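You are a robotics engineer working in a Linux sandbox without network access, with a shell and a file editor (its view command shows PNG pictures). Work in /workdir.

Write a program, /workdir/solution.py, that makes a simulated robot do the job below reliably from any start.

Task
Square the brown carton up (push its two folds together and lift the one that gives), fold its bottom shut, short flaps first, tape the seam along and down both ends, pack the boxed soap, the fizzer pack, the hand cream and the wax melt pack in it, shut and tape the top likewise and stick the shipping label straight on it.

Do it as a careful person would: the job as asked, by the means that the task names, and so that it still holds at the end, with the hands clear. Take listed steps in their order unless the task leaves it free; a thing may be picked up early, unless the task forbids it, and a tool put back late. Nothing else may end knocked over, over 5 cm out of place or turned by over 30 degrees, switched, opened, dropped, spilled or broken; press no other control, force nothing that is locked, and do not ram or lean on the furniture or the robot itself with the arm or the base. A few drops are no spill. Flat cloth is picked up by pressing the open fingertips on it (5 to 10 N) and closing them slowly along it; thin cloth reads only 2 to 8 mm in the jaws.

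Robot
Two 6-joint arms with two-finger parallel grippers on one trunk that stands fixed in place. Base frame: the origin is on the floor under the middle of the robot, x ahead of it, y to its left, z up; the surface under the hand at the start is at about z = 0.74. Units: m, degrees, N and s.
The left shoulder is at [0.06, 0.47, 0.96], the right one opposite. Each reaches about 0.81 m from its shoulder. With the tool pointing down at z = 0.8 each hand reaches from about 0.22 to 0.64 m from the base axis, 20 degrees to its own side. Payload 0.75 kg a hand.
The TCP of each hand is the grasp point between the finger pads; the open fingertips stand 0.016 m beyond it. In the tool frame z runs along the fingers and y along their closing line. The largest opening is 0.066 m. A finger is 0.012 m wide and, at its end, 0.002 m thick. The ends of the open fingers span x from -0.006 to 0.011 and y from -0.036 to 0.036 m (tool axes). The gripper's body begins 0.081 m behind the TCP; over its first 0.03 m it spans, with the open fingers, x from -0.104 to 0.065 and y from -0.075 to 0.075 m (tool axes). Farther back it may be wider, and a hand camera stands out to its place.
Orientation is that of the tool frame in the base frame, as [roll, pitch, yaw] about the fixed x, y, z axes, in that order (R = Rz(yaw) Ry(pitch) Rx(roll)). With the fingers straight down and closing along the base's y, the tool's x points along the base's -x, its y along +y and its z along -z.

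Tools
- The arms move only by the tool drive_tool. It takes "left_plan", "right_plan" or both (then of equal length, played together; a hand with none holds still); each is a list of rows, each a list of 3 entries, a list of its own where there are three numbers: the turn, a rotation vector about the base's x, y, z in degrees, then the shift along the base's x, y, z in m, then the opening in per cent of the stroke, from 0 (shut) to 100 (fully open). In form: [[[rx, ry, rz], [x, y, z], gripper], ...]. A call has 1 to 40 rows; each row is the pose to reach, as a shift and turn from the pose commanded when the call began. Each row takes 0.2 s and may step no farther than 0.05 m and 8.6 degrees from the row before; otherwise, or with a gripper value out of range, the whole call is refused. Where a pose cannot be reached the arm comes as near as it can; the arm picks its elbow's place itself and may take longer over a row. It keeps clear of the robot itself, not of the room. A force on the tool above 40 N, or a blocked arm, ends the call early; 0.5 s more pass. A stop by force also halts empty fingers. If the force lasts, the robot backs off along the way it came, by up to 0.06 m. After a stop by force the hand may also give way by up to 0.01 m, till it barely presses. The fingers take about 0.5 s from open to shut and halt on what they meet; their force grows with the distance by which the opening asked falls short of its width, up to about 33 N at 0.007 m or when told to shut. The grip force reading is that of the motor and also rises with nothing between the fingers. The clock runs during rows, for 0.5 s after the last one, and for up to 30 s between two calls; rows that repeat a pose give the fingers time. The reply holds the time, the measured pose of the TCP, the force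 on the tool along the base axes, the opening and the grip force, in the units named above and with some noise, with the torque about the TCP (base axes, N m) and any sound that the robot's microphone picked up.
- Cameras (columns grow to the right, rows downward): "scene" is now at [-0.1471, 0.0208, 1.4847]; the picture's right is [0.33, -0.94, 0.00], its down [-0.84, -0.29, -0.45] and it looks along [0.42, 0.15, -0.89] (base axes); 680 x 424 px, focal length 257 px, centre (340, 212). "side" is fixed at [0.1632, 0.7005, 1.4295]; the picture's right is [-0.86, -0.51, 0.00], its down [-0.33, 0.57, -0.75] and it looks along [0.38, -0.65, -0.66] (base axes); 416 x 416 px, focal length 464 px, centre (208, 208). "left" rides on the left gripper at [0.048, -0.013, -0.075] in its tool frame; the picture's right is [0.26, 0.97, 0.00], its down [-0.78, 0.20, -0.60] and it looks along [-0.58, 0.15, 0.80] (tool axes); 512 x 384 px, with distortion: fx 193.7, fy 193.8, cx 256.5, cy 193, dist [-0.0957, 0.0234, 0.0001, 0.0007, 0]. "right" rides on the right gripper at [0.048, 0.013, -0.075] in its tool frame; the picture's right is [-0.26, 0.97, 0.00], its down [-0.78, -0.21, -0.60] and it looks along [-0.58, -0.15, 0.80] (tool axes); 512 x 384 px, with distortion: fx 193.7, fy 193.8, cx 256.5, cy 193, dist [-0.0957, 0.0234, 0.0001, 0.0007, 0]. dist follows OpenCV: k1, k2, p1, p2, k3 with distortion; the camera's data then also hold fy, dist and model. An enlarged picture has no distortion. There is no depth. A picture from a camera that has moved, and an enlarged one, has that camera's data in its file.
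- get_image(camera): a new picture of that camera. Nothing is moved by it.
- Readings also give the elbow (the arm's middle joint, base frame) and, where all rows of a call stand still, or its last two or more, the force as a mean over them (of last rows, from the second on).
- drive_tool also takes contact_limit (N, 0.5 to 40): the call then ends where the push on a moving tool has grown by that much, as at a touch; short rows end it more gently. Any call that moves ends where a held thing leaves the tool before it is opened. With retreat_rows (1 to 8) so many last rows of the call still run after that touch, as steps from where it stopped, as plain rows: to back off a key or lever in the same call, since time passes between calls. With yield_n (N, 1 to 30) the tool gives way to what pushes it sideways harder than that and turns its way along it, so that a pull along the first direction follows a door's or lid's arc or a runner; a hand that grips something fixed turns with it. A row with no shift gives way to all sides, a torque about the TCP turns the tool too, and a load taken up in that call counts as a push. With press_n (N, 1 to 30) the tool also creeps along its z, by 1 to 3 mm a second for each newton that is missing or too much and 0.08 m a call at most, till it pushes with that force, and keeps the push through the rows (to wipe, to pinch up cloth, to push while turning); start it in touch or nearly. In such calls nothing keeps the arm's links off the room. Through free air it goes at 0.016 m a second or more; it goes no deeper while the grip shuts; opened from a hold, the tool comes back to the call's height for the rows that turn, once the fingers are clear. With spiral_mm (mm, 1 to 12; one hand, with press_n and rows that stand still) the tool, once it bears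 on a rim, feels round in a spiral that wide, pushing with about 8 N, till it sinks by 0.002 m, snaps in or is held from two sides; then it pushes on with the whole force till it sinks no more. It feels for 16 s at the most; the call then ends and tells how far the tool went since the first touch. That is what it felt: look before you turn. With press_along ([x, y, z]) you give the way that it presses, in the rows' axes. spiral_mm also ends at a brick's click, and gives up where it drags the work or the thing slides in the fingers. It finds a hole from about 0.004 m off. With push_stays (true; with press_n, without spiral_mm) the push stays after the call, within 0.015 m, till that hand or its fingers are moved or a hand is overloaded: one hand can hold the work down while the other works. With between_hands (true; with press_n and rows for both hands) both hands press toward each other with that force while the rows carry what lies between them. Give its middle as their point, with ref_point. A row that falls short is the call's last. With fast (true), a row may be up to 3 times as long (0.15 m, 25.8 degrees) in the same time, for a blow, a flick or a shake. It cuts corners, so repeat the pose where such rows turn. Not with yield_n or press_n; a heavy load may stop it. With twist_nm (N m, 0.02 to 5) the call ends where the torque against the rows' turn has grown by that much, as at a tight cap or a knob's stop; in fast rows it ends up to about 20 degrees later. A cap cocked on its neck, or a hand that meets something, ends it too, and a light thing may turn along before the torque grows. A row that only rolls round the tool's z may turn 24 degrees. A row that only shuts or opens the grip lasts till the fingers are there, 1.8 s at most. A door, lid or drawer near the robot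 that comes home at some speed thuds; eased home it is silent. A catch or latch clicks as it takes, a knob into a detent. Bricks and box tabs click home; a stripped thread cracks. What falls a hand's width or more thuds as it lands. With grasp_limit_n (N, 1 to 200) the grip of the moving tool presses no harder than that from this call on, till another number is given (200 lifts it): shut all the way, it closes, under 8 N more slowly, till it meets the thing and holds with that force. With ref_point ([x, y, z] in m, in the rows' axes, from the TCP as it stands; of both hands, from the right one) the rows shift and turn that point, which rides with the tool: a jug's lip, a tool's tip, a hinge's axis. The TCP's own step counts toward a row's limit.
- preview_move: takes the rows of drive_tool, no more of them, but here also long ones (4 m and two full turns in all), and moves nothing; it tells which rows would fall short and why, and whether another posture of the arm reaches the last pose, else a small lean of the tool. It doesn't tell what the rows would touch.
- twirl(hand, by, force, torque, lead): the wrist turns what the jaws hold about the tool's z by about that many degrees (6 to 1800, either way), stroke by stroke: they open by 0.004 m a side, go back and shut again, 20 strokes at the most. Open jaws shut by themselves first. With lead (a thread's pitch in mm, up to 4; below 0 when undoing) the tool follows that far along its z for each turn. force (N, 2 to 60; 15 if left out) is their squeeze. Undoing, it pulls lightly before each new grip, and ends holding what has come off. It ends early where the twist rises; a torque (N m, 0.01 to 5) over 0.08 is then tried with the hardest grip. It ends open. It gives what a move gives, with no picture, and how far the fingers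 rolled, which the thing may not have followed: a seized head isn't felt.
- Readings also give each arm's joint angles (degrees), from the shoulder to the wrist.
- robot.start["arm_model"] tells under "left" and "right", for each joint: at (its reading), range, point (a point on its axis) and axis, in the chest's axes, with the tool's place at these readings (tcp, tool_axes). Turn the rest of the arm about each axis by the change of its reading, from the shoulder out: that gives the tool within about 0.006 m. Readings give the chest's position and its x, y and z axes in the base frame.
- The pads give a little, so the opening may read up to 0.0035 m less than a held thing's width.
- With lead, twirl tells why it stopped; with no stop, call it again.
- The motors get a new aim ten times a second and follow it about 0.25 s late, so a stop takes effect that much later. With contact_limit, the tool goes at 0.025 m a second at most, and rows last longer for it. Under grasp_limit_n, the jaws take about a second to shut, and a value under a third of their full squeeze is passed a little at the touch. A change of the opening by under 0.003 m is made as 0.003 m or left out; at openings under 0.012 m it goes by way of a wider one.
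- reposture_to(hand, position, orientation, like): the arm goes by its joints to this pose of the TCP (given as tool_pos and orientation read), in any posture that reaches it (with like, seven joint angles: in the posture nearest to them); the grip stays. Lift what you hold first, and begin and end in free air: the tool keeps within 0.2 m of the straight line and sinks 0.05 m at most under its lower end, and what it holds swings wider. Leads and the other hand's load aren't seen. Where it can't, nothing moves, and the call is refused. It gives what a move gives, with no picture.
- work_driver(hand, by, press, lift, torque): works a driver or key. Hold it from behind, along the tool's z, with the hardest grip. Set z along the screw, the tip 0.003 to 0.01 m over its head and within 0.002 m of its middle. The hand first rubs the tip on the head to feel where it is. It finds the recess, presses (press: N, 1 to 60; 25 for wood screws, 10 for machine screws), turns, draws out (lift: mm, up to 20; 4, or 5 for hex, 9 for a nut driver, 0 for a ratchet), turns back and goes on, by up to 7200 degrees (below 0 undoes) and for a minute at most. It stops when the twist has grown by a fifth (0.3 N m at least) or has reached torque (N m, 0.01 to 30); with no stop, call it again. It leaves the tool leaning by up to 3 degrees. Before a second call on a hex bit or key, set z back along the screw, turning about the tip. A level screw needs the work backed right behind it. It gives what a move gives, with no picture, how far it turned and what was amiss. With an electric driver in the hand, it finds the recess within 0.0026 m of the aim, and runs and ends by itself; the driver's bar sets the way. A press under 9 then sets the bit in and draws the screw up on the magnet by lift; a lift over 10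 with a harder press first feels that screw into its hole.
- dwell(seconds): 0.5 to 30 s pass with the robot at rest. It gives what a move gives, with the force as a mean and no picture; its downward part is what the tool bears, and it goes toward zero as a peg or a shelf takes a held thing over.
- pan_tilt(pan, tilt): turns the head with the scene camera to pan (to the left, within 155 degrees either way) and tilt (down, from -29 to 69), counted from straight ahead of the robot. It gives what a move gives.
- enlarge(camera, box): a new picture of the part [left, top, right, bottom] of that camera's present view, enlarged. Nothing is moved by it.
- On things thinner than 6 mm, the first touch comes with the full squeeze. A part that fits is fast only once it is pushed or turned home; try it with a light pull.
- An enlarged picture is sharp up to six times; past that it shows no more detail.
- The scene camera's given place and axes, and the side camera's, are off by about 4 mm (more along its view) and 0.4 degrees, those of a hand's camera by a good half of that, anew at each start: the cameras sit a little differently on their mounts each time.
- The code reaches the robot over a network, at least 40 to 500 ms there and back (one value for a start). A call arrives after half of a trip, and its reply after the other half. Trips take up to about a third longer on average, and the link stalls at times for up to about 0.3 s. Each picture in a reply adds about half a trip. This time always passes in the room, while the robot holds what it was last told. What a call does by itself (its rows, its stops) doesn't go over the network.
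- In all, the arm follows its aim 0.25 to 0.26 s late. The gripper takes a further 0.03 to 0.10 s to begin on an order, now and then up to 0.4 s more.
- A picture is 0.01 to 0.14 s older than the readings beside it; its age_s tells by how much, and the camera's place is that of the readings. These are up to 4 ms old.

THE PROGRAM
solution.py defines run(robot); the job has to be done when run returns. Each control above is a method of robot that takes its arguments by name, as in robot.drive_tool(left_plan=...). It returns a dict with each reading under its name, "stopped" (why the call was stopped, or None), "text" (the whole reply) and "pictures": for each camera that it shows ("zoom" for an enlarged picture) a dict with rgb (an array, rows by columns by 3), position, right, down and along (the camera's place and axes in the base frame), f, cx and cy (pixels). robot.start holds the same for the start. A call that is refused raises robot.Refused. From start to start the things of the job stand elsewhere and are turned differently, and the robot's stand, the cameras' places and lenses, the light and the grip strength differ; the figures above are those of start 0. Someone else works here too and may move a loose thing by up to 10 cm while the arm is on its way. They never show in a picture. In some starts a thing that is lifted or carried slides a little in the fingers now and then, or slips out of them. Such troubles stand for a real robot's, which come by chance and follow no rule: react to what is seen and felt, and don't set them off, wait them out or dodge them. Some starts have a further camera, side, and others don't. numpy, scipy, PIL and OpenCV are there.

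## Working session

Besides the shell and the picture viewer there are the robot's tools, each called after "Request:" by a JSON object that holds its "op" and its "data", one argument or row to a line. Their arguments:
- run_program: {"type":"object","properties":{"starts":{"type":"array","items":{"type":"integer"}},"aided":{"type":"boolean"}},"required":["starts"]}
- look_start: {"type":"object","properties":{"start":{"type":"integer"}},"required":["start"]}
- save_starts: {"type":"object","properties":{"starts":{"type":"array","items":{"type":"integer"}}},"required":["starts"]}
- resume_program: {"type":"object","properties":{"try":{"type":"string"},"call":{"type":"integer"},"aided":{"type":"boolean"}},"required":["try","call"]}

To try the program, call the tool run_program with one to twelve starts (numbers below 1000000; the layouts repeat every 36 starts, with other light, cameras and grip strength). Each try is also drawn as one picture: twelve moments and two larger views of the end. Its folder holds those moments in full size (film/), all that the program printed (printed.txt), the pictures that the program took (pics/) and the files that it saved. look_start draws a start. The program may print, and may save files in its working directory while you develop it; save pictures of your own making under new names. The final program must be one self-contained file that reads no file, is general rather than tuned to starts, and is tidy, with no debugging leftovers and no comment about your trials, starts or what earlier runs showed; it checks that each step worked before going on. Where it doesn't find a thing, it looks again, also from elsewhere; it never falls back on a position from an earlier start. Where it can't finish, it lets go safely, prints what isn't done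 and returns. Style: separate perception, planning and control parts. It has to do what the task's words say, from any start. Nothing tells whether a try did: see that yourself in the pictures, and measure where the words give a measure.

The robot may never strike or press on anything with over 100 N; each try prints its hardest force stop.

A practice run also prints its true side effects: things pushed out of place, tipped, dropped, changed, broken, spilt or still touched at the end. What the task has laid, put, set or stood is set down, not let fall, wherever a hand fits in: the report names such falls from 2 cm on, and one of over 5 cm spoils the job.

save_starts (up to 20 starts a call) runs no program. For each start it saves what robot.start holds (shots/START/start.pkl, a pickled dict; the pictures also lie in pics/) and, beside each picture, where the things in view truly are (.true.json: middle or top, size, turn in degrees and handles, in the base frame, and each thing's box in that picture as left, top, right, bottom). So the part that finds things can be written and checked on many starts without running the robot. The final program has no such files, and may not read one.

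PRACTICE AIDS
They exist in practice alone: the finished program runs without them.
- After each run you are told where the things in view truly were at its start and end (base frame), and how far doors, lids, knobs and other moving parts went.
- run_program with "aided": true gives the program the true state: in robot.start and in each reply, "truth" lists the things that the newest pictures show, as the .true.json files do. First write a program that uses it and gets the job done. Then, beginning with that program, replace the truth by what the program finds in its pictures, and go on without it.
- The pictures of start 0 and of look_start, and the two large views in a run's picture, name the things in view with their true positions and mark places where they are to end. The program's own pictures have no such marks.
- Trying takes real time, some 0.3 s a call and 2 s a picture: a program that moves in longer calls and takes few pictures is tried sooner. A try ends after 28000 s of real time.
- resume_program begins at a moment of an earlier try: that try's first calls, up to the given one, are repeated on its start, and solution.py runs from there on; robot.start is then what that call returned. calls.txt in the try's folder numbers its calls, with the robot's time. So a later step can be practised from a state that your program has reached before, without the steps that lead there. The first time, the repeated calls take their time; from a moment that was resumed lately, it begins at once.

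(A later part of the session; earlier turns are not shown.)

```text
truly, parts that move: brown carton back bottom flap turns from 90 (shut) to 0 (open) degrees: 0 at the start, -7.2 to 0 on the way, -0.7 at the end; brown carton back wall turns from 90 (shut) to 0 (open) degrees: 178 at the start, 45 to 178 on the way, 91.1 at the end; brown carton back top flap turns from 90 (shut) to 0 (open) degrees: 0 at the start, 0 to 1 on the way, 1 at the end; brown carton front bottom flap turns from 90 (shut) to 0 (open) degrees: 0 at the start, 0 to 0 on the way, -0 at the end; brown carton left bottom flap turns from 90 (shut) to 0 (open) degrees: 0 at the start, 0 to 126.4 on the way, 75.8 at the end; brown carton left wall turns from 90 (shut) to 0 (open) degrees: 2 at the start, 2 to 135 on the way, 88.9 at the end; brown carton front top flap turns from 90 (shut) to 0 (open) degrees: 0 at the start, 0 to 0 on the way, 0 at the end; brown carton left top flap turns from 90 (shut) to 0 (open) degrees: 0 at the start, 0 to 0 on the way, 0 at the end
Trying to fold the bottom shut: the left hand cannot reach [0.464 0.079 1.058].
Trying to fold the bottom shut: the left hand cannot reach [0.486 0.098 1.026].
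Trying to fold the bottom shut: the left hand cannot reach [0.486 0.098 1.026].
Trying to fold the bottom shut: the left hand cannot reach [0.486 0.098 1.026].
Not done: fold the bottom shut; tape the bottom; lay the carton down; stand it upright; spread the top flaps; pack the four things; fold the top shut; tape the top; put the tape gun back; stick the label on.

start 66: the program ran to its end; ended at 1733 s after 610 calls; force stops 0; side effects: wax melt pack was let fall 3 cm into its place; picture: runs/106_start66/film.png
truly, at the start (base frame, m): brown carton middle [0.434, 0.06, 0.742], turned -104.0 degrees; boxed soap middle [0.693, 0.18, 0.763], turned 105.0 degrees; brown carton inside top [0.391, 0.07, 0.818], turned -104.0 degrees; fizzer pack middle [0.667, 0.28, 0.767], turned 105.0 degrees; hand cream middle [0.613, 0.161, 0.764], turned 105.0 degrees; wax melt pack middle [0.588, 0.263, 0.761], turned 105.0 degrees; shipping label middle [0.379, -0.319, 0.815], turned -99.0 degrees; brown carton back bottom flap middle [0.311, -0.064, 0.751], turned to 0.0 degrees (shut 90.0, open 0.0); brown carton back wall middle [0.397, -0.086, 0.751], turned to 178.0 degrees (shut 90.0, open 0.0); brown carton back top flap middle [0.483, -0.108, 0.751], turned to 0.0 degrees (shut 90.0, open 0.0); brown carton front bottom flap middle [0.348, 0.081, 0.742], turned to 0.0 degrees (shut 90.0, open 0.0); pink rosette middle [0.538, 0.424, 0.786], turned -90.0 degrees; brown carton left bottom flap middle [0.36, 0.114, 0.748], turned to 0.0 degrees (shut 90.0, open 0.0); brown carton left wall middle [0.443, 0.094, 0.748], turned to 2.0 degrees (shut 90.0, open 0.0); brown carton front top flap middle [0.52, 0.038, 0.742], turned to 0.0 degrees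 (shut 90.0, open 0.0); brown carton left top flap middle [0.525, 0.073, 0.748], turned to 0.0 degrees (shut 90.0, open 0.0)
truly, at the end (base frame, m): brown carton middle [0.389, -0.006, 0.792], turned -131.0 degrees; boxed soap middle [0.326, -0.01, 0.762], turned 49.0 degrees; brown carton inside top [0.331, 0.044, 0.748], turned -131.0 degrees; fizzer pack middle [0.287, 0.074, 0.765], turned 49.0 degrees; hand cream middle [0.39, 0.057, 0.763], turned -131.0 degrees; wax melt pack middle [0.357, 0.12, 0.76], turned -131.0 degrees; shipping label middle [0.362, 0.022, 0.845], turned -42.0 degrees; pink rosette middle [0.538, 0.424, 0.786], turned -90.0 degrees; label feeder middle [0.404, -0.323, 0.777], turned -99.0 degrees; green foam riser middle [0.618, 0.527, 0.777], turned -90.0 degrees; hat box price card middle [0.612, 0.42, 0.783], turned -90.0 degrees
truly, parts that move: brown carton back bottom flap turns from 90 (shut) to 0 (open) degrees: 0 at the start, -7.8 to 90.4 on the way, 90 at the end; brown carton back wall turns from 90 (shut) to 0 (open) degrees: 178 at the start, 45 to 178 on the way, 88.3 at the end; brown carton back top flap turns from 90 (shut) to 0 (open) degrees: 0 at the start, -97.7 to 90.3 on the way, 90.2 at the end; brown carton front bottom flap turns from 90 (shut) to 0 (open) degrees: 0 at the start, 0 to 90.3 on the way, 90 at the end; brown carton left bottom flap turns from 90 (shut) to 0 (open) degrees: 0 at the start, 0 to 149.1 on the way, 89.7 at the end; brown carton left wall turns from 90 (shut) to 0 (open) degrees: 2 at the start, 2 to 135 on the way, 91.7 at the end; brown carton front top flap turns from 90 (shut) to 0 (open) degrees: 0 at the start, -112 to 90.3 on the way, 90.3 at the end; brown carton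 left top flap turns from 90 (shut) to 0 (open) degrees: 0 at the start, -0.9 to 141.6 on the way, 90 at the end
Trying to pack the four things: there is no room to put the boxed soap in.
Trying to pack the four things: there is no room to put the boxed soap in.
The carton is packed, taped and labelled.

start 67: the program ran to its end; ended at 1596 s after 560 calls; force stops 0; side effects: wax melt pack was let fall 2 cm into its place; picture: runs/106_start67/film.png
truly, at the start (base frame, m): brown carton middle [0.391, 0.121, 0.742], turned -98.0 degrees; boxed soap middle [0.704, 0.186, 0.763], turned 104.0 degrees; brown carton inside top [0.347, 0.127, 0.818], turned -98.0 degrees; fizzer pack middle [0.678, 0.286, 0.767], turned 104.0 degrees; hand cream middle [0.624, 0.167, 0.764], turned 104.0 degrees; wax melt pack middle [0.6, 0.27, 0.761], turned 104.0 degrees; shipping label middle [0.357, -0.283, 0.815], turned -83.0 degrees; brown carton back wall middle [0.371, -0.027, 0.751], turned to 178.0 degrees (shut 90.0, open 0.0); brown carton back bottom flap middle [0.283, -0.015, 0.751], turned to 0.0 degrees (shut 90.0, open 0.0); brown carton back top flap middle [0.459, -0.039, 0.751], turned to 0.0 degrees (shut 90.0, open 0.0); label feeder middle [0.383, -0.28, 0.777], turned -83.0 degrees; brown carton front bottom flap middle [0.303, 0.133, 0.742], turned to 0.0 degrees (shut 90.0, open 0.0); brown carton left wall middle [0.396, 0.156, 0.748], turned to 2.0 degrees (shut 90.0, open 0.0); brown carton front top flap middle [0.479, 0.11, 0.742], turned to 0.0 degrees (shut 90.0, open 0.0); brown carton left bottom flap middle [0.312, 0.168, 0.748], turned to 0.0 degrees (shut 90.0, open 0.0); brown carton left top flap middle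 [0.48, 0.145, 0.748], turned to 0.0 degrees (shut 90.0, open 0.0)
truly, at the end (base frame, m): brown carton middle [0.391, 0.009, 0.792], turned -130.0 degrees; boxed soap middle [0.332, 0.003, 0.762], turned 48.0 degrees; brown carton inside top [0.333, 0.059, 0.748], turned -130.0 degrees; fizzer pack middle [0.299, 0.084, 0.765], turned 54.0 degrees; hand cream middle [0.399, 0.069, 0.763], turned -129.0 degrees; wax melt pack middle [0.362, 0.13, 0.76], turned -131.0 degrees; shipping label middle [0.363, 0.037, 0.845], turned -41.0 degrees; pink rosette middle [0.538, 0.474, 0.786], turned -90.0 degrees; hat box price card middle [0.612, 0.47, 0.783], turned -90.0 degrees; green foam riser middle [0.618, 0.577, 0.777], turned -90.0 degrees; greeting card pick middle [0.678, 0.472, 0.805], turned -90.0 degrees
truly, parts that move: brown carton back wall turns from 90 (shut) to 0 (open) degrees: 178 at the start, 45 to 178 on the way, 88.4 at the end; brown carton back bottom flap turns from 90 (shut) to 0 (open) degrees: 0 at the start, -7.5 to 90.4 on the way, 90 at the end; brown carton back top flap turns from 90 (shut) to 0 (open) degrees: 0 at the start, -97.4 to 90.3 on the way, 90.3 at the end; brown carton front bottom flap turns from 90 (shut) to 0 (open) degrees: 0 at the start, -0.1 to 90.4 on the way, 90 at the end; brown carton left wall turns from 90 (shut) to 0 (open) degrees: 2 at the start, 2 to 135 on the way, 91.6 at the end; brown carton front top flap turns from 90 (shut) to 0 (open) degrees: 0 at the start, -112.2 to 90.4 on the way, 90.3 at the end; brown carton left bottom flap turns from 90 (shut) to 0 (open) degrees: 0 at the start, 0 to 149.2 on the way, 89.7 at the end; brown carton left top flap turns from 90 (shut) to 0 (open)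 degrees: 0 at the start, -0.8 to 141.8 on the way, 90 at the end
Trying to pack the four things: the fingers have come down on the wax melt pack.
The carton is packed, taped and labelled.
```

```bash
cd /workdir && ls runs | tail -15
wc -l src/*.py
```

```text
104_start30
104_start31
104_start32
106_start33
106_start34
106_start35
106_start59
106_start60
106_start61
106_start62
106_start63
106_start64
106_start65
106_start66
106_start67
   214 src/control.py
   173 src/finding.py
   216 src/fitting.py
   143 src/geometry.py
   610 src/job.py
   394 src/planning.py
   340 src/routes.py
   244 src/things.py
   207 src/vision.py
   307 src/worker.py
  2848 total
```

```bash
cd /workdir && cat src/job.py | head -330
```

```text
from worker import *

# ======================================================================
# The job, step by step
# ======================================================================

ATTEMPTS, SLIPS = 4, 8  # failures and slips that a step may have
SHORT_WALLS, LONG_WALLS = (0, 1), (2, 3)
GUN_WEIGHT, GUN_MASS_CENTRE = 5.2, np.array([-0.017, -0.014, -0.003])


class Job(Worker):

    def __init__(self, robot):
        super().__init__(robot)
        self.gun_home, self.attempt = None, 0
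        self.turning = None  # the carton before and after the turn that it is being given

    @property
    def carton(self):
        return self.things["carton"]

    def steps(self):
        return [("look round", self.look_round),
                ("square the carton up", self.square_up),
                ("stand it bottom up", lambda: self.stand_up(shut=False)),
                ("fold the bottom shut", self.fold_flaps),
                ("tape the bottom", self.tape_seam),
                ("lay the carton down", self.lay_down),
                ("stand it upright", lambda: self.stand_up(shut=True)),
                ("spread the top flaps", self.spread_flaps),
                ("pack the four things", self.pack_all),
                ("fold the top shut", self.fold_flaps),
                ("tape the top", self.tape_seam),
                ("put the tape gun back", self.return_gun),
                ("stick the label on", self.stick_label)]

    def carry_out(self, name, step):
        """Try a step a few times; tells whether it worked."""
        self.turning, self.attempt, slips = None, 0, 0
        while self.attempt - slips < ATTEMPTS and slips < SLIPS:
            try:
                step()
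                return True
            except Exception as trouble:
                print(f"Trying to {name}: {trouble}.")
                self.robot.say("TROUBLE", __import__("traceback").format_exc(limit=-3))
                for _ in range(2):
                        self.back_off()
                        break
                if isinstance(trouble, Spoilt):
                    break
                self.attempt, slips = self.attempt + 1, slips + isinstance(trouble, Slipped)
        return False

    def look_round(self):
        self.calibrate()
        self.seek("carton", find_flat_carton, (0.35, 0.05, TABLE), 0.7)
        self.gun_home = self.seek("gun", find_gun, (0.62, -0.08, TABLE), 0.6)
        self.seek("label", find_label, (0.38, -0.25, FEEDER_TOP), 0.45)
        for name in PACKS:
            self.seek(name, lambda sights, others: find_pack(name, sights, others, lambda spot: TABLE + BOARD), (0.53, 0.28, TABLE), 0.75)
        front, side = self.look((0.28, 0.07, TABLE), 0.6), self.look((0.45, 0.5, TABLE), 0.5)
        self.bench = Bench(self.things, find_bench_edge(front), functools.partial(find_bare_depth, side))

    # ---- squaring up

    def square_up(self):
        if self.attempt:
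            self.inspect_carton(*(self.carton.changed(shear) for shear in (2, 30, 85)), shears=np.arange(2, 125, 3))
            if 70 < self.carton.shear < 110:
                return
        self.slide_carton()
        floors = self.feel_table()
        self.open_carton(floors)
        self.overfold(floors)

    def slide_carton(self):
        """Slide the flat carton to where both hands have room at its folds."""
        wary = 0.005 * self.attempt
        goal, room = plan_opening(self.bench, wary)
        checked((goal, room), "square the carton up", -0.02)
        for allowance in (0.004, 0.004, 0.006, 0.008, 0.01):
            if min(opening_margins(self.bench, self.carton, wary)) > min(room, ROOM) - allowance and gap(self.carton, goal) < 0.03:
                return
            spots = plan_sliding(self.carton, goal, self.bench.solids("carton"))
            self.drag("carton", functools.partial(sliding, spots=spots), goal, 4)
        raise Failure("the flat carton does not slide to where there is room")

    def feel_table(self):
        """Set the fingertips beside the folds; tells how much higher than TABLE each hand finds the table."""
        flat = self.approach("carton", lambda carton: beside_folds(carton, FEELING_GAP, dict.fromkeys(HANDS, 0.03)))
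        self.move_rows([beside_folds(flat, FEELING_GAP, dict.fromkeys(HANDS, 0.016))], step=0.01)
        self.settle(*HANDS)
        self.move_rows([beside_folds(flat, FEELING_GAP, dict.fromkeys(HANDS, 0.006))], step=0.005)
        heights, floors = dict.fromkeys(HANDS, 0.003), {}
        while len(floors) < 2:
            if min(heights.values()) < -0.009:
                raise Failure("the fingertips do not find the table")
            self.move_rows([beside_folds(flat, FEELING_GAP, heights, -2 * Z)], step=0.003, hold=2)
            for hand in set(HANDS) - set(floors):
                if self.arms.force(hand)[2] > 7:
                    floors[hand] = heights[hand] - self.lag(hand)[2]
                else:
                    heights[hand] -= 0.0015
        if max(floors.values()) > 0.006:
            raise Failure("a hand meets something above the table")
        self.move_rows([beside_folds(flat, FEELING_GAP, {"left": floors["left"] + 0.0025, "right": floors["right"] + 0.008})], step=0.003)
        self.settle(*HANDS, tolerance=0.0008)
        self.robot.say("floors", floors)
        return floors

    def meet_folds(self, floors):
        """Set the left fingertips down at their fold, and bring the right ones against the very crease of theirs.

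        Tells by how much the right hand had to be aimed higher for that.
        """
        flat, lift = self.carton, 0.0
        self.move("left", [left_stop(flat, floors["left"] + 0.003, push=-flat.axes[:, 0])], step=0.005)
        self.move("left", [left_stop(flat, floors["left"], push=-2 * flat.axes[:, 0] - 6 * Z)], step=0.003, hold=2)
        for _ in range(4):
            self.move("right", [opening(flat, floors, 2, 2, lift)["right"]], step=0.005, hold=2)
            short = self.lag("right")[2] - lift + 0.001
            self.robot.say("short", short)
            if abs(short) < 0.0015:
                break
            lift += short
            self.move("right", [right_fold(flat, 2, floors["right"] + 0.0028 + lift, FEELING_GAP)], step=0.005)
        return lift

    def open_carton(self, floors):
        """Push the folds together and lift the right one."""
        flat, most = self.carton, min(18 + 4 * self.attempt, 26)
        for stage in ([(2, 12, self.meet_folds(floors))], [(10, 12, 0.003)], [(10, most, 0.003)], [(20, most, 0.004)], [(30, 14, 0.004)],
                      [(45, 11, 0.004)], [(60, 9, 0.004), (70, 8, 0.004), (80, 8, 0.004)]):
            self.move_rows([opening(flat, floors, *row) for row in stage], step=0.005, hold=2)
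            if norm(self.lag("right")) > 0.025:
                raise Failure("the fold did not give")
        seen = self.inspect_carton(opened(flat, 80), flat, shears=np.arange(2, 100, 3), roam=False)
        if seen.shear < 65:
            raise Failure("the carton has not opened")
        left = seen.axes[:, 0]
        self.things["carton"] = seen.shifted((lower_crease(flat, 1) - lower_crease(seen, 1)) @ left * left, 0)

    def overfold(self, floors):
        """Bend the creases past square, so that the carton stays open."""
        tube = tube_from(self.carton)
        left = tube.axes[:, 0]
        self.move("left", [left_stop(self.carton, floors["left"] + 0.002, 0.005), left_stop(self.carton, floors["left"] + 0.009, 0.005)], step=0.004)
        self.move_rows([{"left": left_stop(tube, floors["left"] + 0.009, push=-4 * left),
                         "right": right_fold(tube, 80, CARD, push=4 * left - 3 * Z)}], step=0.008, hold=2)
        self.move("right", [overfolding(tube, 82)], step=0.004)
        self.things["carton"] = tube
        self.withdraw("left", 0.015 * left + 0.02 * Z)
        self.park("left")
        self.move("right", [overfolding(tube, angle) for angle in range(84, 136, 3)], step=0.006, hold=10)
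        self.move("right", [right_fold(tube, angle, CARD + up) for angle, up in ((130, 0), (120, 0.001), (110, 0.002), (100, 0.004))], step=0.006)
        self.withdraw("right", 0.03 * Z - 0.015 * left)
        if not 70 < self.inspect_carton(tube.changed(shear=85), shears=np.arange(20, 125, 3)).shear < 110:
            raise Failure("the carton does not stay open")

    # ---- turning over

    def stand_up(self, shut):
        """Roll the lying carton onto its far end, by the flap on top of the near one."""
        self.park("left")
        if self.attempt and self.stands():
            return
        self.review()
        standing = checked(plan_standing(self.bench, shut), "stand the carton up")
        lying = self.approach("carton", lambda carton: {"right": raised(rolling(carton, standing, 0, -0.006, 0.045, 100), 0.06 * Z)})
        self.turning = standing, lying
        self.move("right", [rolling(lying, standing, 0, -0.006, 0.045, 100)])
        self.settle("right")
        self.move("right", [rolling(lying, standing, 0, -0.006, 0, 100)], step=0.01)
        self.move("right", [rolling(lying, standing, 0, -0.006)], hold=4)
        self.robot.say("pinch", self.arms.width("right"))
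        self.move("right", [rolling(lying, standing, angle, min(0.018, angle / 800)) for angle in range(5, 91, 5)])
        self.move("right", [rolling(lying, standing, 90, 0.003)], step=0.004)
        self.robot.say("pinch", self.arms.width("right"))
        self.move("right", [rolling(lying, standing, 90, 0.003, 0, 50)], hold=3)
        self.move("right", [rolling(lying, standing, 90, 0, 0.06, 50)])
        if not self.stands():
            raise Failure("the carton still lies on its side")

    def stands(self):
        """Whether the carton, which was to be turned, stands on an end."""
        return self.inspect_carton(*self.turning or [self.carton], shears=np.arange(60, 121, 3)).axes[2, 2] > 0.7

    def lay_down(self):
        """Take the carton between the hands and tip it onto its side."""
        if self.attempt and not self.stands():
            return
        self.review()
        lying = checked(plan_lying(self.bench), "lay the carton down")
        self.track("carton")
        standing = self.carton
        self.turning = standing, lying
        self.go_to_row({hand: raised(waypoint, 0.03 * Z) for hand, waypoint in squeezing(standing, 0.03).items()}, WRIST_BEND)
        self.move_rows([squeezing(standing, 0.015)], step=0.01)
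        self.settle(*HANDS)
        self.move_rows([squeezing(standing), squeezing(standing, 0, 9)], step=0.005, hold=2)

        def carry(carried, angle, clear=0.015):
            return squeezing(tipped(standing, lying, carried, angle, clear), 0, 9)

        self.move_rows([carry(0, 0)], step=0.004, hold=0)
        self.move_rows([carry(part, 0) for part in np.linspace(0.1, 1, 10)] + [carry(1, angle) for angle in range(5, 91, 5)])
        self.move_rows([carry(1, 90, 0)], step=0.004)
        down = tipped(standing, lying, 1, 90, 0)
        self.move_rows([squeezing(down), squeezing(down, 0.02)], step=0.006)
        self.move_rows([{hand: raised(waypoint, 0.08 * Z) for hand, waypoint in squeezing(down, 0.025).items()}])
        if self.stands():
            raise Failure("the carton still stands")

    # ---- flaps

    def fold_flaps(self):
        if self.attempt:
            for walls, angles in ((LONG_WALLS, np.arange(-90, 92, 3)), (SHORT_WALLS, np.arange(0, 130, 3))):
                self.inspect_carton(self.carton, walls=walls, angles=angles)
        if self.carton.flaps[1, :2].min() < 84 and self.carton.flaps[1, 2:].max() < 15:
            self.fold_short_flaps()
        self.fold_long_flaps()

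    def fold_short_flaps(self):
        """Bend the short flaps in past level and hold them there, till they stay down."""
        most = np.full(2, 145.0)
        for enough in (85, 84, 80):
            carton = self.approach("carton", lambda carton: short_flaps(carton, 0, 0, 0.04, 0.11))
            begin = int(max(0, carton.flaps[1, :2].min() - 10))
            self.move_rows([short_flaps(carton, angle, off=0.015) for angle in (*range(0, begin, 20), begin)])
            self.settle(*HANDS)
            self.move_rows([short_flaps(carton, np.minimum(angle, most), np.interp(angle, [0, 40], [1, 4]))
                            for angle in np.arange(begin, most.max() + 5, 5)], step=0.006, hold=2)
            self.wait(20)
            self.move_rows([short_flaps(carton, angle) for angle in range(140, 74, -10)]
                           + [short_flaps(carton, 75, off=0.06), short_flaps(carton, 20, 0, 0.06, 0.12)], step=0.01)
            rest = self.inspect_carton(carton.changed(90).folded(85, carton.flaps[1, 2]), walls=SHORT_WALLS,
                                       angles=np.arange(0, 130, 3), hands=HANDS).flaps[1, :2]
            if rest.min() >= enough:
                return
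            most = np.minimum(most + np.clip(90 - rest, 0, 7), 155)
        raise Failure("the short flaps do not stay down")

    def fold_long_flaps(self):
        begin = int(min(0, self.carton.flaps[1, 2:].min()))
        shift = plan_long_fold(self.carton, begin, self.bench.solids("carton")) * self.carton.axes[:, 0]
        carton = self.approach("carton", lambda carton: round_long_flaps(carton.shifted(shift, 0), begin)[0]).shifted(shift, 0)
        self.move_rows(round_long_flaps(carton, begin)[1:])
        self.settle(*HANDS)
        for angles in (range(begin, 41, 5), range(45, 91, 5)):
            self.move_rows([long_flaps(carton, angle, np.interp(angle - begin, [0, 30], [1, 3]) + np.interp(angle, [-30, 30], [0, 3]))
                            for angle in angles], step=0.005)
            self.robot.say("lag", [self.lag(h) for h in HANDS])
            if max(norm(self.lag(hand)) for hand in HANDS) > 0.022:
                raise Failure("the long flaps jam on the short ones")
        self.wait(10)
        self.move_rows([long_flaps(carton, angle) for angle in range(85, 29, -10)] + [long_flaps(carton, 30, 0, 0.04, 0.1)], step=0.008)
        if self.inspect_carton(self.carton.folded(90, 48), walls=LONG_WALLS, angles=np.arange(-70, 92, 3)).flaps[1, 2:].min() < 35:
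            raise Failure("the long flaps spring back too far")

    def spread_flaps(self):
        """Bend the long top flaps outward, out of the way of the packing hand."""
        carton = self.approach("carton", lambda carton: spreading(carton, 0, 0, 0.012, 0.12))
        self.move_rows([spreading(carton, 0, off=0.012)])
        self.settle(*HANDS)
        self.move_rows([spreading(carton, angle, np.interp(angle, [0, 30], [1, 5])) for angle in range(0, 106, 5)], step=0.005)
        self.wait(3)
        self.move_rows([spreading(carton, angle) for angle in range(95, 29, -10)] + [spreading(carton, 30, 0, 0.02, 0.12)], step=0.008)
        self.things["carton"] = carton.folded(0, -58)
        self.park("right")
        if self.inspect_carton(self.carton, walls=LONG_WALLS, angles=np.arange(-100, 40, 3)).flaps[1, 2:].max() > -35:
            raise Failure("the long flaps are still in the way")

    # ---- taping

    def tape_seam(self):
        self.park("right")
        if self.attempt:
            self.inspect_carton(self.carton.folded(90, 48), self.carton.folded(90, 90))
            if self.carton.flaps[1, 2] > 85 and not self.held["left"] and self.is_taped():
                return
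        if not self.held["left"]:
            self.take_gun()
        self.run_tape()
        self.put_back("left")
        if not self.is_taped():
            raise Failure("the tape does not cover the seam and both ends")

    def take_gun(self):
        """Take the gun by its handle, dragging it within reach first."""
        self.review()
        self.track("gun")
        for enough in (0.004, 0.003, 0.001, 0.0, 0.0):
            option, room = plan_gun(gun_options(self.bench, may_drag=False), self.carton)
            if room < enough:
                self.shift_gun(checked(plan_gun(gun_options(self.bench), self.carton), "take the tape gun")[0])
                continue
            tool, tilt, _ = option
            self.go("left", raised(gun_grasp(tool, tilt), 0.05 * Z))
            self.settle("left")
            if self.track("gun", "left") < STAYED:
                break
        else:
            raise Failure("the tape gun cannot be brought within reach")
        tool = self.things["gun"]
        grasp = gun_grasp(tool, tilt)
        self.move("left", [grasp], step=0.006, hold=2)
        self.move("left", [gun_grasp(tool, tilt, 0)], hold=5, grasp_limit_n=14)
        self.robot.say("gun width", self.arms.width("left"), "tilt", tilt)
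        self.feel_gun()
        self.pick_up("left", "gun", usual_hold(), grasp)
        self.hold_gun(usual_hold())
        self.move("left", [raised(grasp, (0.012 + 0.2 * sind(GUN_SWIVEL - tilt)) * Z, 0)], step=0.005, hold=2)
        self.move("left", [(None,)], hold=3, grasp_limit_n=200)
        self.move("left", [raised(grasp, 0.16 * Z - 0.04 * tool.axes[:, 0], 0)], step=0.01, hold=3)
        self.check_gun()

    def push_gun(self):
        """Push the gun along by the end of its handle."""
        way = checked(plan_gun_push(self.things["gun"], self.bench.solids("gun")), "push the tape gun")
        tool = self.approach("gun", lambda tool: {"left": behind_handle(tool, 0.015, 0.05)})
        self.move("left", [behind_handle(tool, 0.015), behind_handle(tool, 0, force=3), behind_handle(tool, -way, force=3)], step=0.007)
        self.move("left", [behind_handle(tool, 0.012 - way), behind_handle(tool, 0.012 - way, 0.05)], step=0.01)
        self.things["gun"] = tool.shifted(way * tool.axes[:, 0], 0)
        self.track("gun")

    def shift_gun(self, goal):
```

```bash
cd /workdir && cat src/job.py | tail -n +331
```

```text
        """Pinch the knob on the gun's hub with the right hand, and drag the gun to a goal."""
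        def plan(tool):
            return plan_stance(tool, goal, self.bench.solids("gun"))

        for _ in range(3):
            if beyond_knob_reach(self.things["gun"]) > 0.004:
                self.push_gun()
        self.park("left")
        stance = checked(plan(self.things["gun"]), "drag the tape gun")
        tool = self.approach("gun", lambda tool: {"right": at_knob(tool, stance, 0.03, opening=75)})
        offset = roll_offset(self.glance("right"), tool)
        self.robot.say("roll offset", offset * 1000)
        tool = tool.shifted(offset, 0)
        self.move("right", [at_knob(tool, stance, 0.01, opening=75)], step=0.007)
        self.settle("right")
        self.move("right", [at_knob(tool, stance, 0, -4 * Z, 75)], step=0.005, hold=2)
        self.move("right", [at_knob(tool, stance, 0, -3 * Z)], hold=5, grasp_limit_n=30)
        if abs(self.arms.width("right") - KNOB_WIDTH) > 0.005:
            raise Slipped("the tape gun's knob is not between the fingers")
        self.pull(lambda pose, *row: {"right": at_knob(pose, stance, *row)}, tool, goal.shifted(offset, 0), 3)
        self.move("right", [(self.arms.pose("right")[0], None, None, 0 * Z), (None, None, 75)], hold=3)
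        self.withdraw("right", 0.04 * Z)
        self.things["gun"] = goal
        self.track("gun", "right")
        self.park("right")

    def hold_gun(self, held):
        self.held["left"] = "gun", held
        self.arms.load["left"], self.arms.point["left"] = (GUN_WEIGHT, held.at(GUN_MASS_CENTRE)), held.at(ROLLER)

    def feel_gun(self):
        if not 0.015 < self.arms.width("left") < 0.03:
            raise Failure("the tape gun's handle is not between the fingers")

    def check_gun(self):
        self.feel_gun()
        self.check_hold("left", self.glance("left"), np.outer((-5, -2.5, 0, 2.5, 5), Z))
        self.hold_gun(self.held["left"][1])
        t = in_hand(Thing([], np.zeros(3), np.eye(3)), self.held["left"][1].place, self.held["left"][1].axes)  # dev
        self.robot.say("tcp in gun", t.place * 1000, "swivel", np.degrees(np.arctan2(t.axes[0, 2], -t.axes[2, 2])))

    def run_tape(self):
        """Hold the flaps down with the right hand and run the gun up the near wall, along the seam and down the far wall."""
        carton = self.carton

        def stroke(*rows, step=0.003, swing=2):
            """Tells where the roller has got to, from the seam's middle."""
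            self.move("left", [taping(carton, self.held["left"][1], *row) for row in rows], step=step, swing=swing, hold=2)
            self.feel_gun()
            r = (self.carried("left").at(ROLLER) - seam_middle(carton)) @ carton.axes
            self.robot.say("roller", (r * 1000).round(), "F", self.arms.force("left"))
            return r

        def hold(*rows, step):
            self.move("right", [holding_shut(carton, *row) for row in rows], step=step, hold=2)

        self.go("left", taping(carton, self.held["left"][1], 0, 0.08, 85, aside=0.2))
        carton = self.approach("carton", lambda carton: {"right": holding_shut(carton, 0.07, 0.075)})
        hold((0.07, 0.036, 2), (0.07, 0.002, 8), step=0.004)
        hold(*[(0.07, 0.002, 8, twist) for twist in range(5, HOLDING_TWIST + 1, 5)], (0.07, 0.002, 16, HOLDING_TWIST), step=0.03)
        carton = self.inspect_carton(carton.folded(90, 90), roam=False)
        stroke((-0.08, 0.075, 90, (0, 0), 0, 0.16), (-0.145, 0.055, 90, (0, 0), 0, 0.05), (-0.145, 0.025, 90), (-0.145, -0.05, 90), step=0.015, swing=4)
        self.settle("left")
        self.check_gun()
        wall = HALF_LENGTH + ROLLER_RADIUS
        stroke((-wall, -0.057, 90), (-wall, -0.057, 90, (9, 0)), (-wall, -0.002, 90, (9, 1)))
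        for up in np.arange(0.013, 0.03, 0.004):
            if stroke((-wall, up, 90, (9, 1)))[2] > 0.009:
                if stroke((-0.112, up + 0.002, 90, (5, -1)), (-0.1, 0.015, 90, (3, -8)), (-0.085, 0.015, 90, (2, -11)))[0] > -0.096:
                    break
        else:
            raise Failure("the tape gun's roller does not get over the carton's edge")
        stroke((-0.065, 0.015, 90, (2, -11)))
        hold(*[(0.07, up, 0, HOLDING_TWIST) for up in (0.004, 0.024)], (0.07, 0.054, 0, 45, -0.12), (-0.03, 0.084, 0, 30, -0.17), step=0.01)
        stroke((0, 0.015, 65, (2, -10)), (0.08, 0.015, 40, (2, -9)))
        with contextlib.suppress(Failure):
            carton = self.inspect_carton(carton, roam=False)
        hold((-0.06, 0.034), step=0.03)
        hold((-0.06, 0.002, 16), step=0.005)
        stroke((0.1, 0.015, 27, (2, -8), -1), (0.12, 0.015, 27, (1, -5), -1), (0.14, 0.011, 28, (0, -1)))
        for depth in (-0.014, -0.025):
            if stroke((0.143, depth, 30), (wall, depth, 31, (-3, -1)), (wall, depth + 0.003, 33, (-7, -1), 1))[0] > wall - 0.022:
                break
            stroke((0.143, 0.015, 28))
        stroke((wall, -0.052, 33, (-8, -2), 1))
        stroke((wall, -0.052, 45, (-7, -1), 1), (wall, -0.052, 58, (-6, 0), 1))
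        stroke((0.16, -0.047, 58, (0, 0), 1), (0.2, 0.055, 58, (0, 0), 1), step=0.006)
        self.withdraw("right", 0.05 * Z)
        self.park("right")

    def is_taped(self):
        carton = self.carton
        far_wall = carton.at(np.array([HALF_LENGTH, 0, 0.03]))
        sights = [self.look_from("left", far_wall, carton.axes[:, 0]), self.look(carton.place, 0.4)]
        carton = self.things["carton"] = find_carton(sights[1:], self.round_about("carton"), [carton]) or carton
        cover = tape_cover(sights, carton)
        self.robot.say("tape", cover)
        return not (cover < 0.7).any()

    def return_gun(self):
        self.track("gun")
        home = nearer("right", self.gun_home, beyond_knob_reach(self.gun_home))
        for _ in range(2):
            if gap(self.things["gun"], home) > 0.025:
                self.shift_gun(home)
        if gap(self.things["gun"], self.gun_home) > 0.06:
            raise Failure("the tape gun is not back in its place")

    # ---- packing

    def pack_all(self):
        self.park("right")
        self.review()
        self.packed |= {name for name in PACKS if self.carton.solids()[-1].distance(self.things[name].place) < 0}
        for name in sorted(set(PACKS) - self.packed, key=lambda name: norm(self.things[name].place - shoulder("left"))):
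            self.take_pack(name)
            self.place_pack(name)
        self.draw_in()
        for name in PACKS:
            del self.things[name]

    def take_pack(self, name):
        def plan(item):
            return plan_pack_grasp(item, self.bench.solids(name, "board"))

        if plan(self.things[name])[1] < 0.003:
            goal = checked(plan_pack_drag(self.things[name], self.bench.solids(name, "board")), f"pull the {name} nearer")
            self.drag(name, dragging, goal, 4, "left")
        item = self.approach(name, lambda item: {"left": drawn_up(checked(plan(item), f"take the {name}")[0], 0.04)}, "left")
        grasp, held = checked(plan(item), f"take the {name}")
        self.move("left", [drawn_up(grasp, 0.022)], step=0.008)
        self.settle("left")
        self.move("left", [grasp], step=0.005)
        if self.lag("left")[2] < -0.009:
            raise Failure(f"the fingers have come down on the {name}")
        self.move("left", [raised(grasp, 0 * Z, 0)], hold=6, grasp_limit_n=12)
        self.robot.say("pack width", self.arms.width("left"))
        self.feel_pack(name, held)
        self.pick_up("left", name, held, grasp)
        self.move("left", [raised(grasp, 0.05 * Z, 0)], step=0.012)

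    def feel_pack(self, name, held):
        if abs(self.arms.width("left") - gripped_width(held)) > 0.009:
            raise Failure(f"the {name} is not between the fingers")

    def place_pack(self, name):
        def plan():
            packed = all_blocks(self.things[other] for other in self.packed)
            way, item = checked(plan_pack_place(name, self.held["left"][1], self.carton, packed), f"put the {name} in")
            return [raised(waypoint, 0 * Z, 0) for waypoint in way], item, way

        for _ in range(4):
            self.go("left", plan()[0][0])
            self.settle("left")
            self.feel_pack(name, self.held["left"][1])
            self.check_hold("left", self.glance("left"), (0 * Z, 9 * X, -9 * X, 9 * Z, -9 * Z), lasting=True)
            if self.track("carton") < STAYED:
                break
        way_in, item, way_out = plan()
        self.move("left", way_in[:-1], step=0.015)
        if self.set_down("left", way_in[-1]) > 0.007:  # it has come down on its neighbour
            aside = 0.008 * np.sign(PACK_PLACES[name][0]) * self.carton.axes[:, 0]
            self.move("left", [raised(way_in[-1], 0.03 * Z), raised(way_in[-1], 0.03 * Z + aside)], step=0.004)
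            self.set_down("left", raised(way_in[-1], aside))
        self.move("left", [(None, None, way_out[-1][2], 0 * Z)], hold=3)
        self.give_up("left", item)
        self.move("left", way_out[-2::-1], step=0.015)
        self.find_packed(name, item)
        self.packed.add(name)

    def find_packed(self, name, guess):
        sights = [self.glance("left"), self.look(self.carton.place, 0.4)]
        found = best_fit([search(sights, guess, 0.03, 30, self.round_about(name))], 0.4)
        self.things[name] = found or guess
        if found is None:
            raise Failure(f"the {name} is not seen in the carton")
        self.robot.say("packed off", (found.place - guess.place) @ self.carton.axes * 1000, "at", (found.place - self.carton.place) @ self.carton.axes * 1000)

    def draw_in(self):
        """Slide the tallest pack toward the carton's middle, so that the short flap can swing down past it."""
        for _ in range(3):
            carton, item = self.carton, self.things[TALLEST]
            way = TALLEST_PLACE - (item.place - carton.place) @ carton.axes[:, 0]
            if way < 0.005:
                return
            pressing, goal = functools.partial(drawing_in, carton), item.shifted((way + 0.002) * carton.axes[:, 0], 0)
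            self.go_to_row(pressing(item, 0.17))
            self.move_rows([pressing(item, 0.06), pressing(item, 0.01)], step=0.015, hold=0)
            self.pull(pressing, item, goal, 4)
            self.move_rows([pressing(goal, height) for height in (0.002, 0.06, 0.17)], step=0.015)
            self.move("left", [(None, None, 80)], hold=3)
            self.track("carton")
            self.find_packed(TALLEST, goal)

    # ---- the label

    def stick_label(self):
        self.park("left")
        self.track("carton")
        if not self.held["right"]:
            self.make_room_for_label()
            self.take_label()
        self.lay_label()
        self.park(*HANDS)
        stuck = best_fit([search([self.look(self.things["label"].place, 0.3)], self.things["label"], 0.04, 30)], THING_SEEN)
        self.robot.say("label", stuck and ((stuck.place - self.things["label"].place) @ self.carton.axes * 1000, stuck.yaw - self.carton.yaw))
        if stuck is None or abs(wrap(stuck.yaw - self.carton.yaw, 180)) > 6:
            raise Spoilt("the label does not lie straight on the carton")

    def make_room_for_label(self):
        for _ in range(2):
            goal = checked(plan_labelling(self.bench), "lay the label on")
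            if gap(goal, self.carton) > 0.001:
                self.drag("carton", dragging, goal, 7)
                self.park("left")

    def take_label(self):
        """Pinch the label's overhanging corner and peel it off the feeder."""
        def plan(sheet):
            return checked(plan_label_pinch(sheet, self.carton, self.bench.solids("carton", "label")), "take the label", -0.003)

        def hovering(sheet):
            held, peel = plan(sheet)
            return {"right": label_pinch(sheet, held, 70, 0.035, peel)}

        sheet = self.approach("label", hovering, "right")
        held, peel = plan(sheet)
        pinch = label_pinch(sheet, held, 70, 0, peel)
        self.move("right", [raised(pinch, -0.004 * Z)], step=0.005)
        self.settle("right")
        self.move("right", [raised(pinch, 0 * Z, 0)], hold=4, grasp_limit_n=200)
        self.pick_up("right", "label", held, pinch)
        self.move("right", [raised(pinch, 0.02 * Z, 0)], step=0.003)
        self.move("right", [raised(label_pinch(sheet, held), 0.085 * Z)], step=0.004)

    def lay_label(self):
        """Lower the label till its free end lies on the carton, press that on, slip the fingers out and press the rest."""
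        def plan():
            return checked(plan_label_place(self.held["right"][1], self.carton, self.bench.solids("carton")), "lay the label on")

        def pinching(*row):
            return label_laying(goal, self.held["right"][1], *row)

        def press(*places):
            self.move("left", [label_pressing(goal, along, *row) for along in places
                               for row in ((0.015,), (0.003,), (0, 8), (0, 8), (0.003,), (0.015,))][:-2], step=0.005, hold=2)

        for _ in range(4):
            goal = plan()
            self.go("right", pinching(0.065))
            self.settle("right")
            slid = self.check_hold("right", self.look(self.carried("right").place, 0.25))
            self.robot.say("label slid", slid)
            if max(slid, self.track("carton")) < 0.008:
                break
        goal = plan()
        self.move("right", [pinching(0.06), pinching(0.025), pinching(0.009)], step=0.003)
        away = [pinching(0.013, 20), pinching(0.013, 20, LABEL_SLIP), pinching(0.05, 20, LABEL_SLIP + 0.005), pinching(0.07, 20, 0.1)]
        self.give_up("right", goal)
        self.go("left", label_pressing(goal, 0.038, 0.06))
        self.settle("left")
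        press(0.042, 0.015)
        self.move("right", away[:1], hold=3)
        self.move("right", away[1:2], step=0.003)
        self.move("right", away[2:], step=0.01)
        self.withdraw("left", 0.015 * Z)
        press(-0.005, -0.038)
        self.withdraw("left", 0.05 * Z)


def run(robot):
    job = Job(robot)
    steps = job.steps()
    undone = [name for name, _ in steps]
    for name, step in steps:
        if job.carry_out(name, step):
            undone.remove(name)
        elif step != job.return_gun:
            break
    print("Not done: " + "; ".join(undone) + "." if undone else "The carton is packed, taped and labelled.")
```

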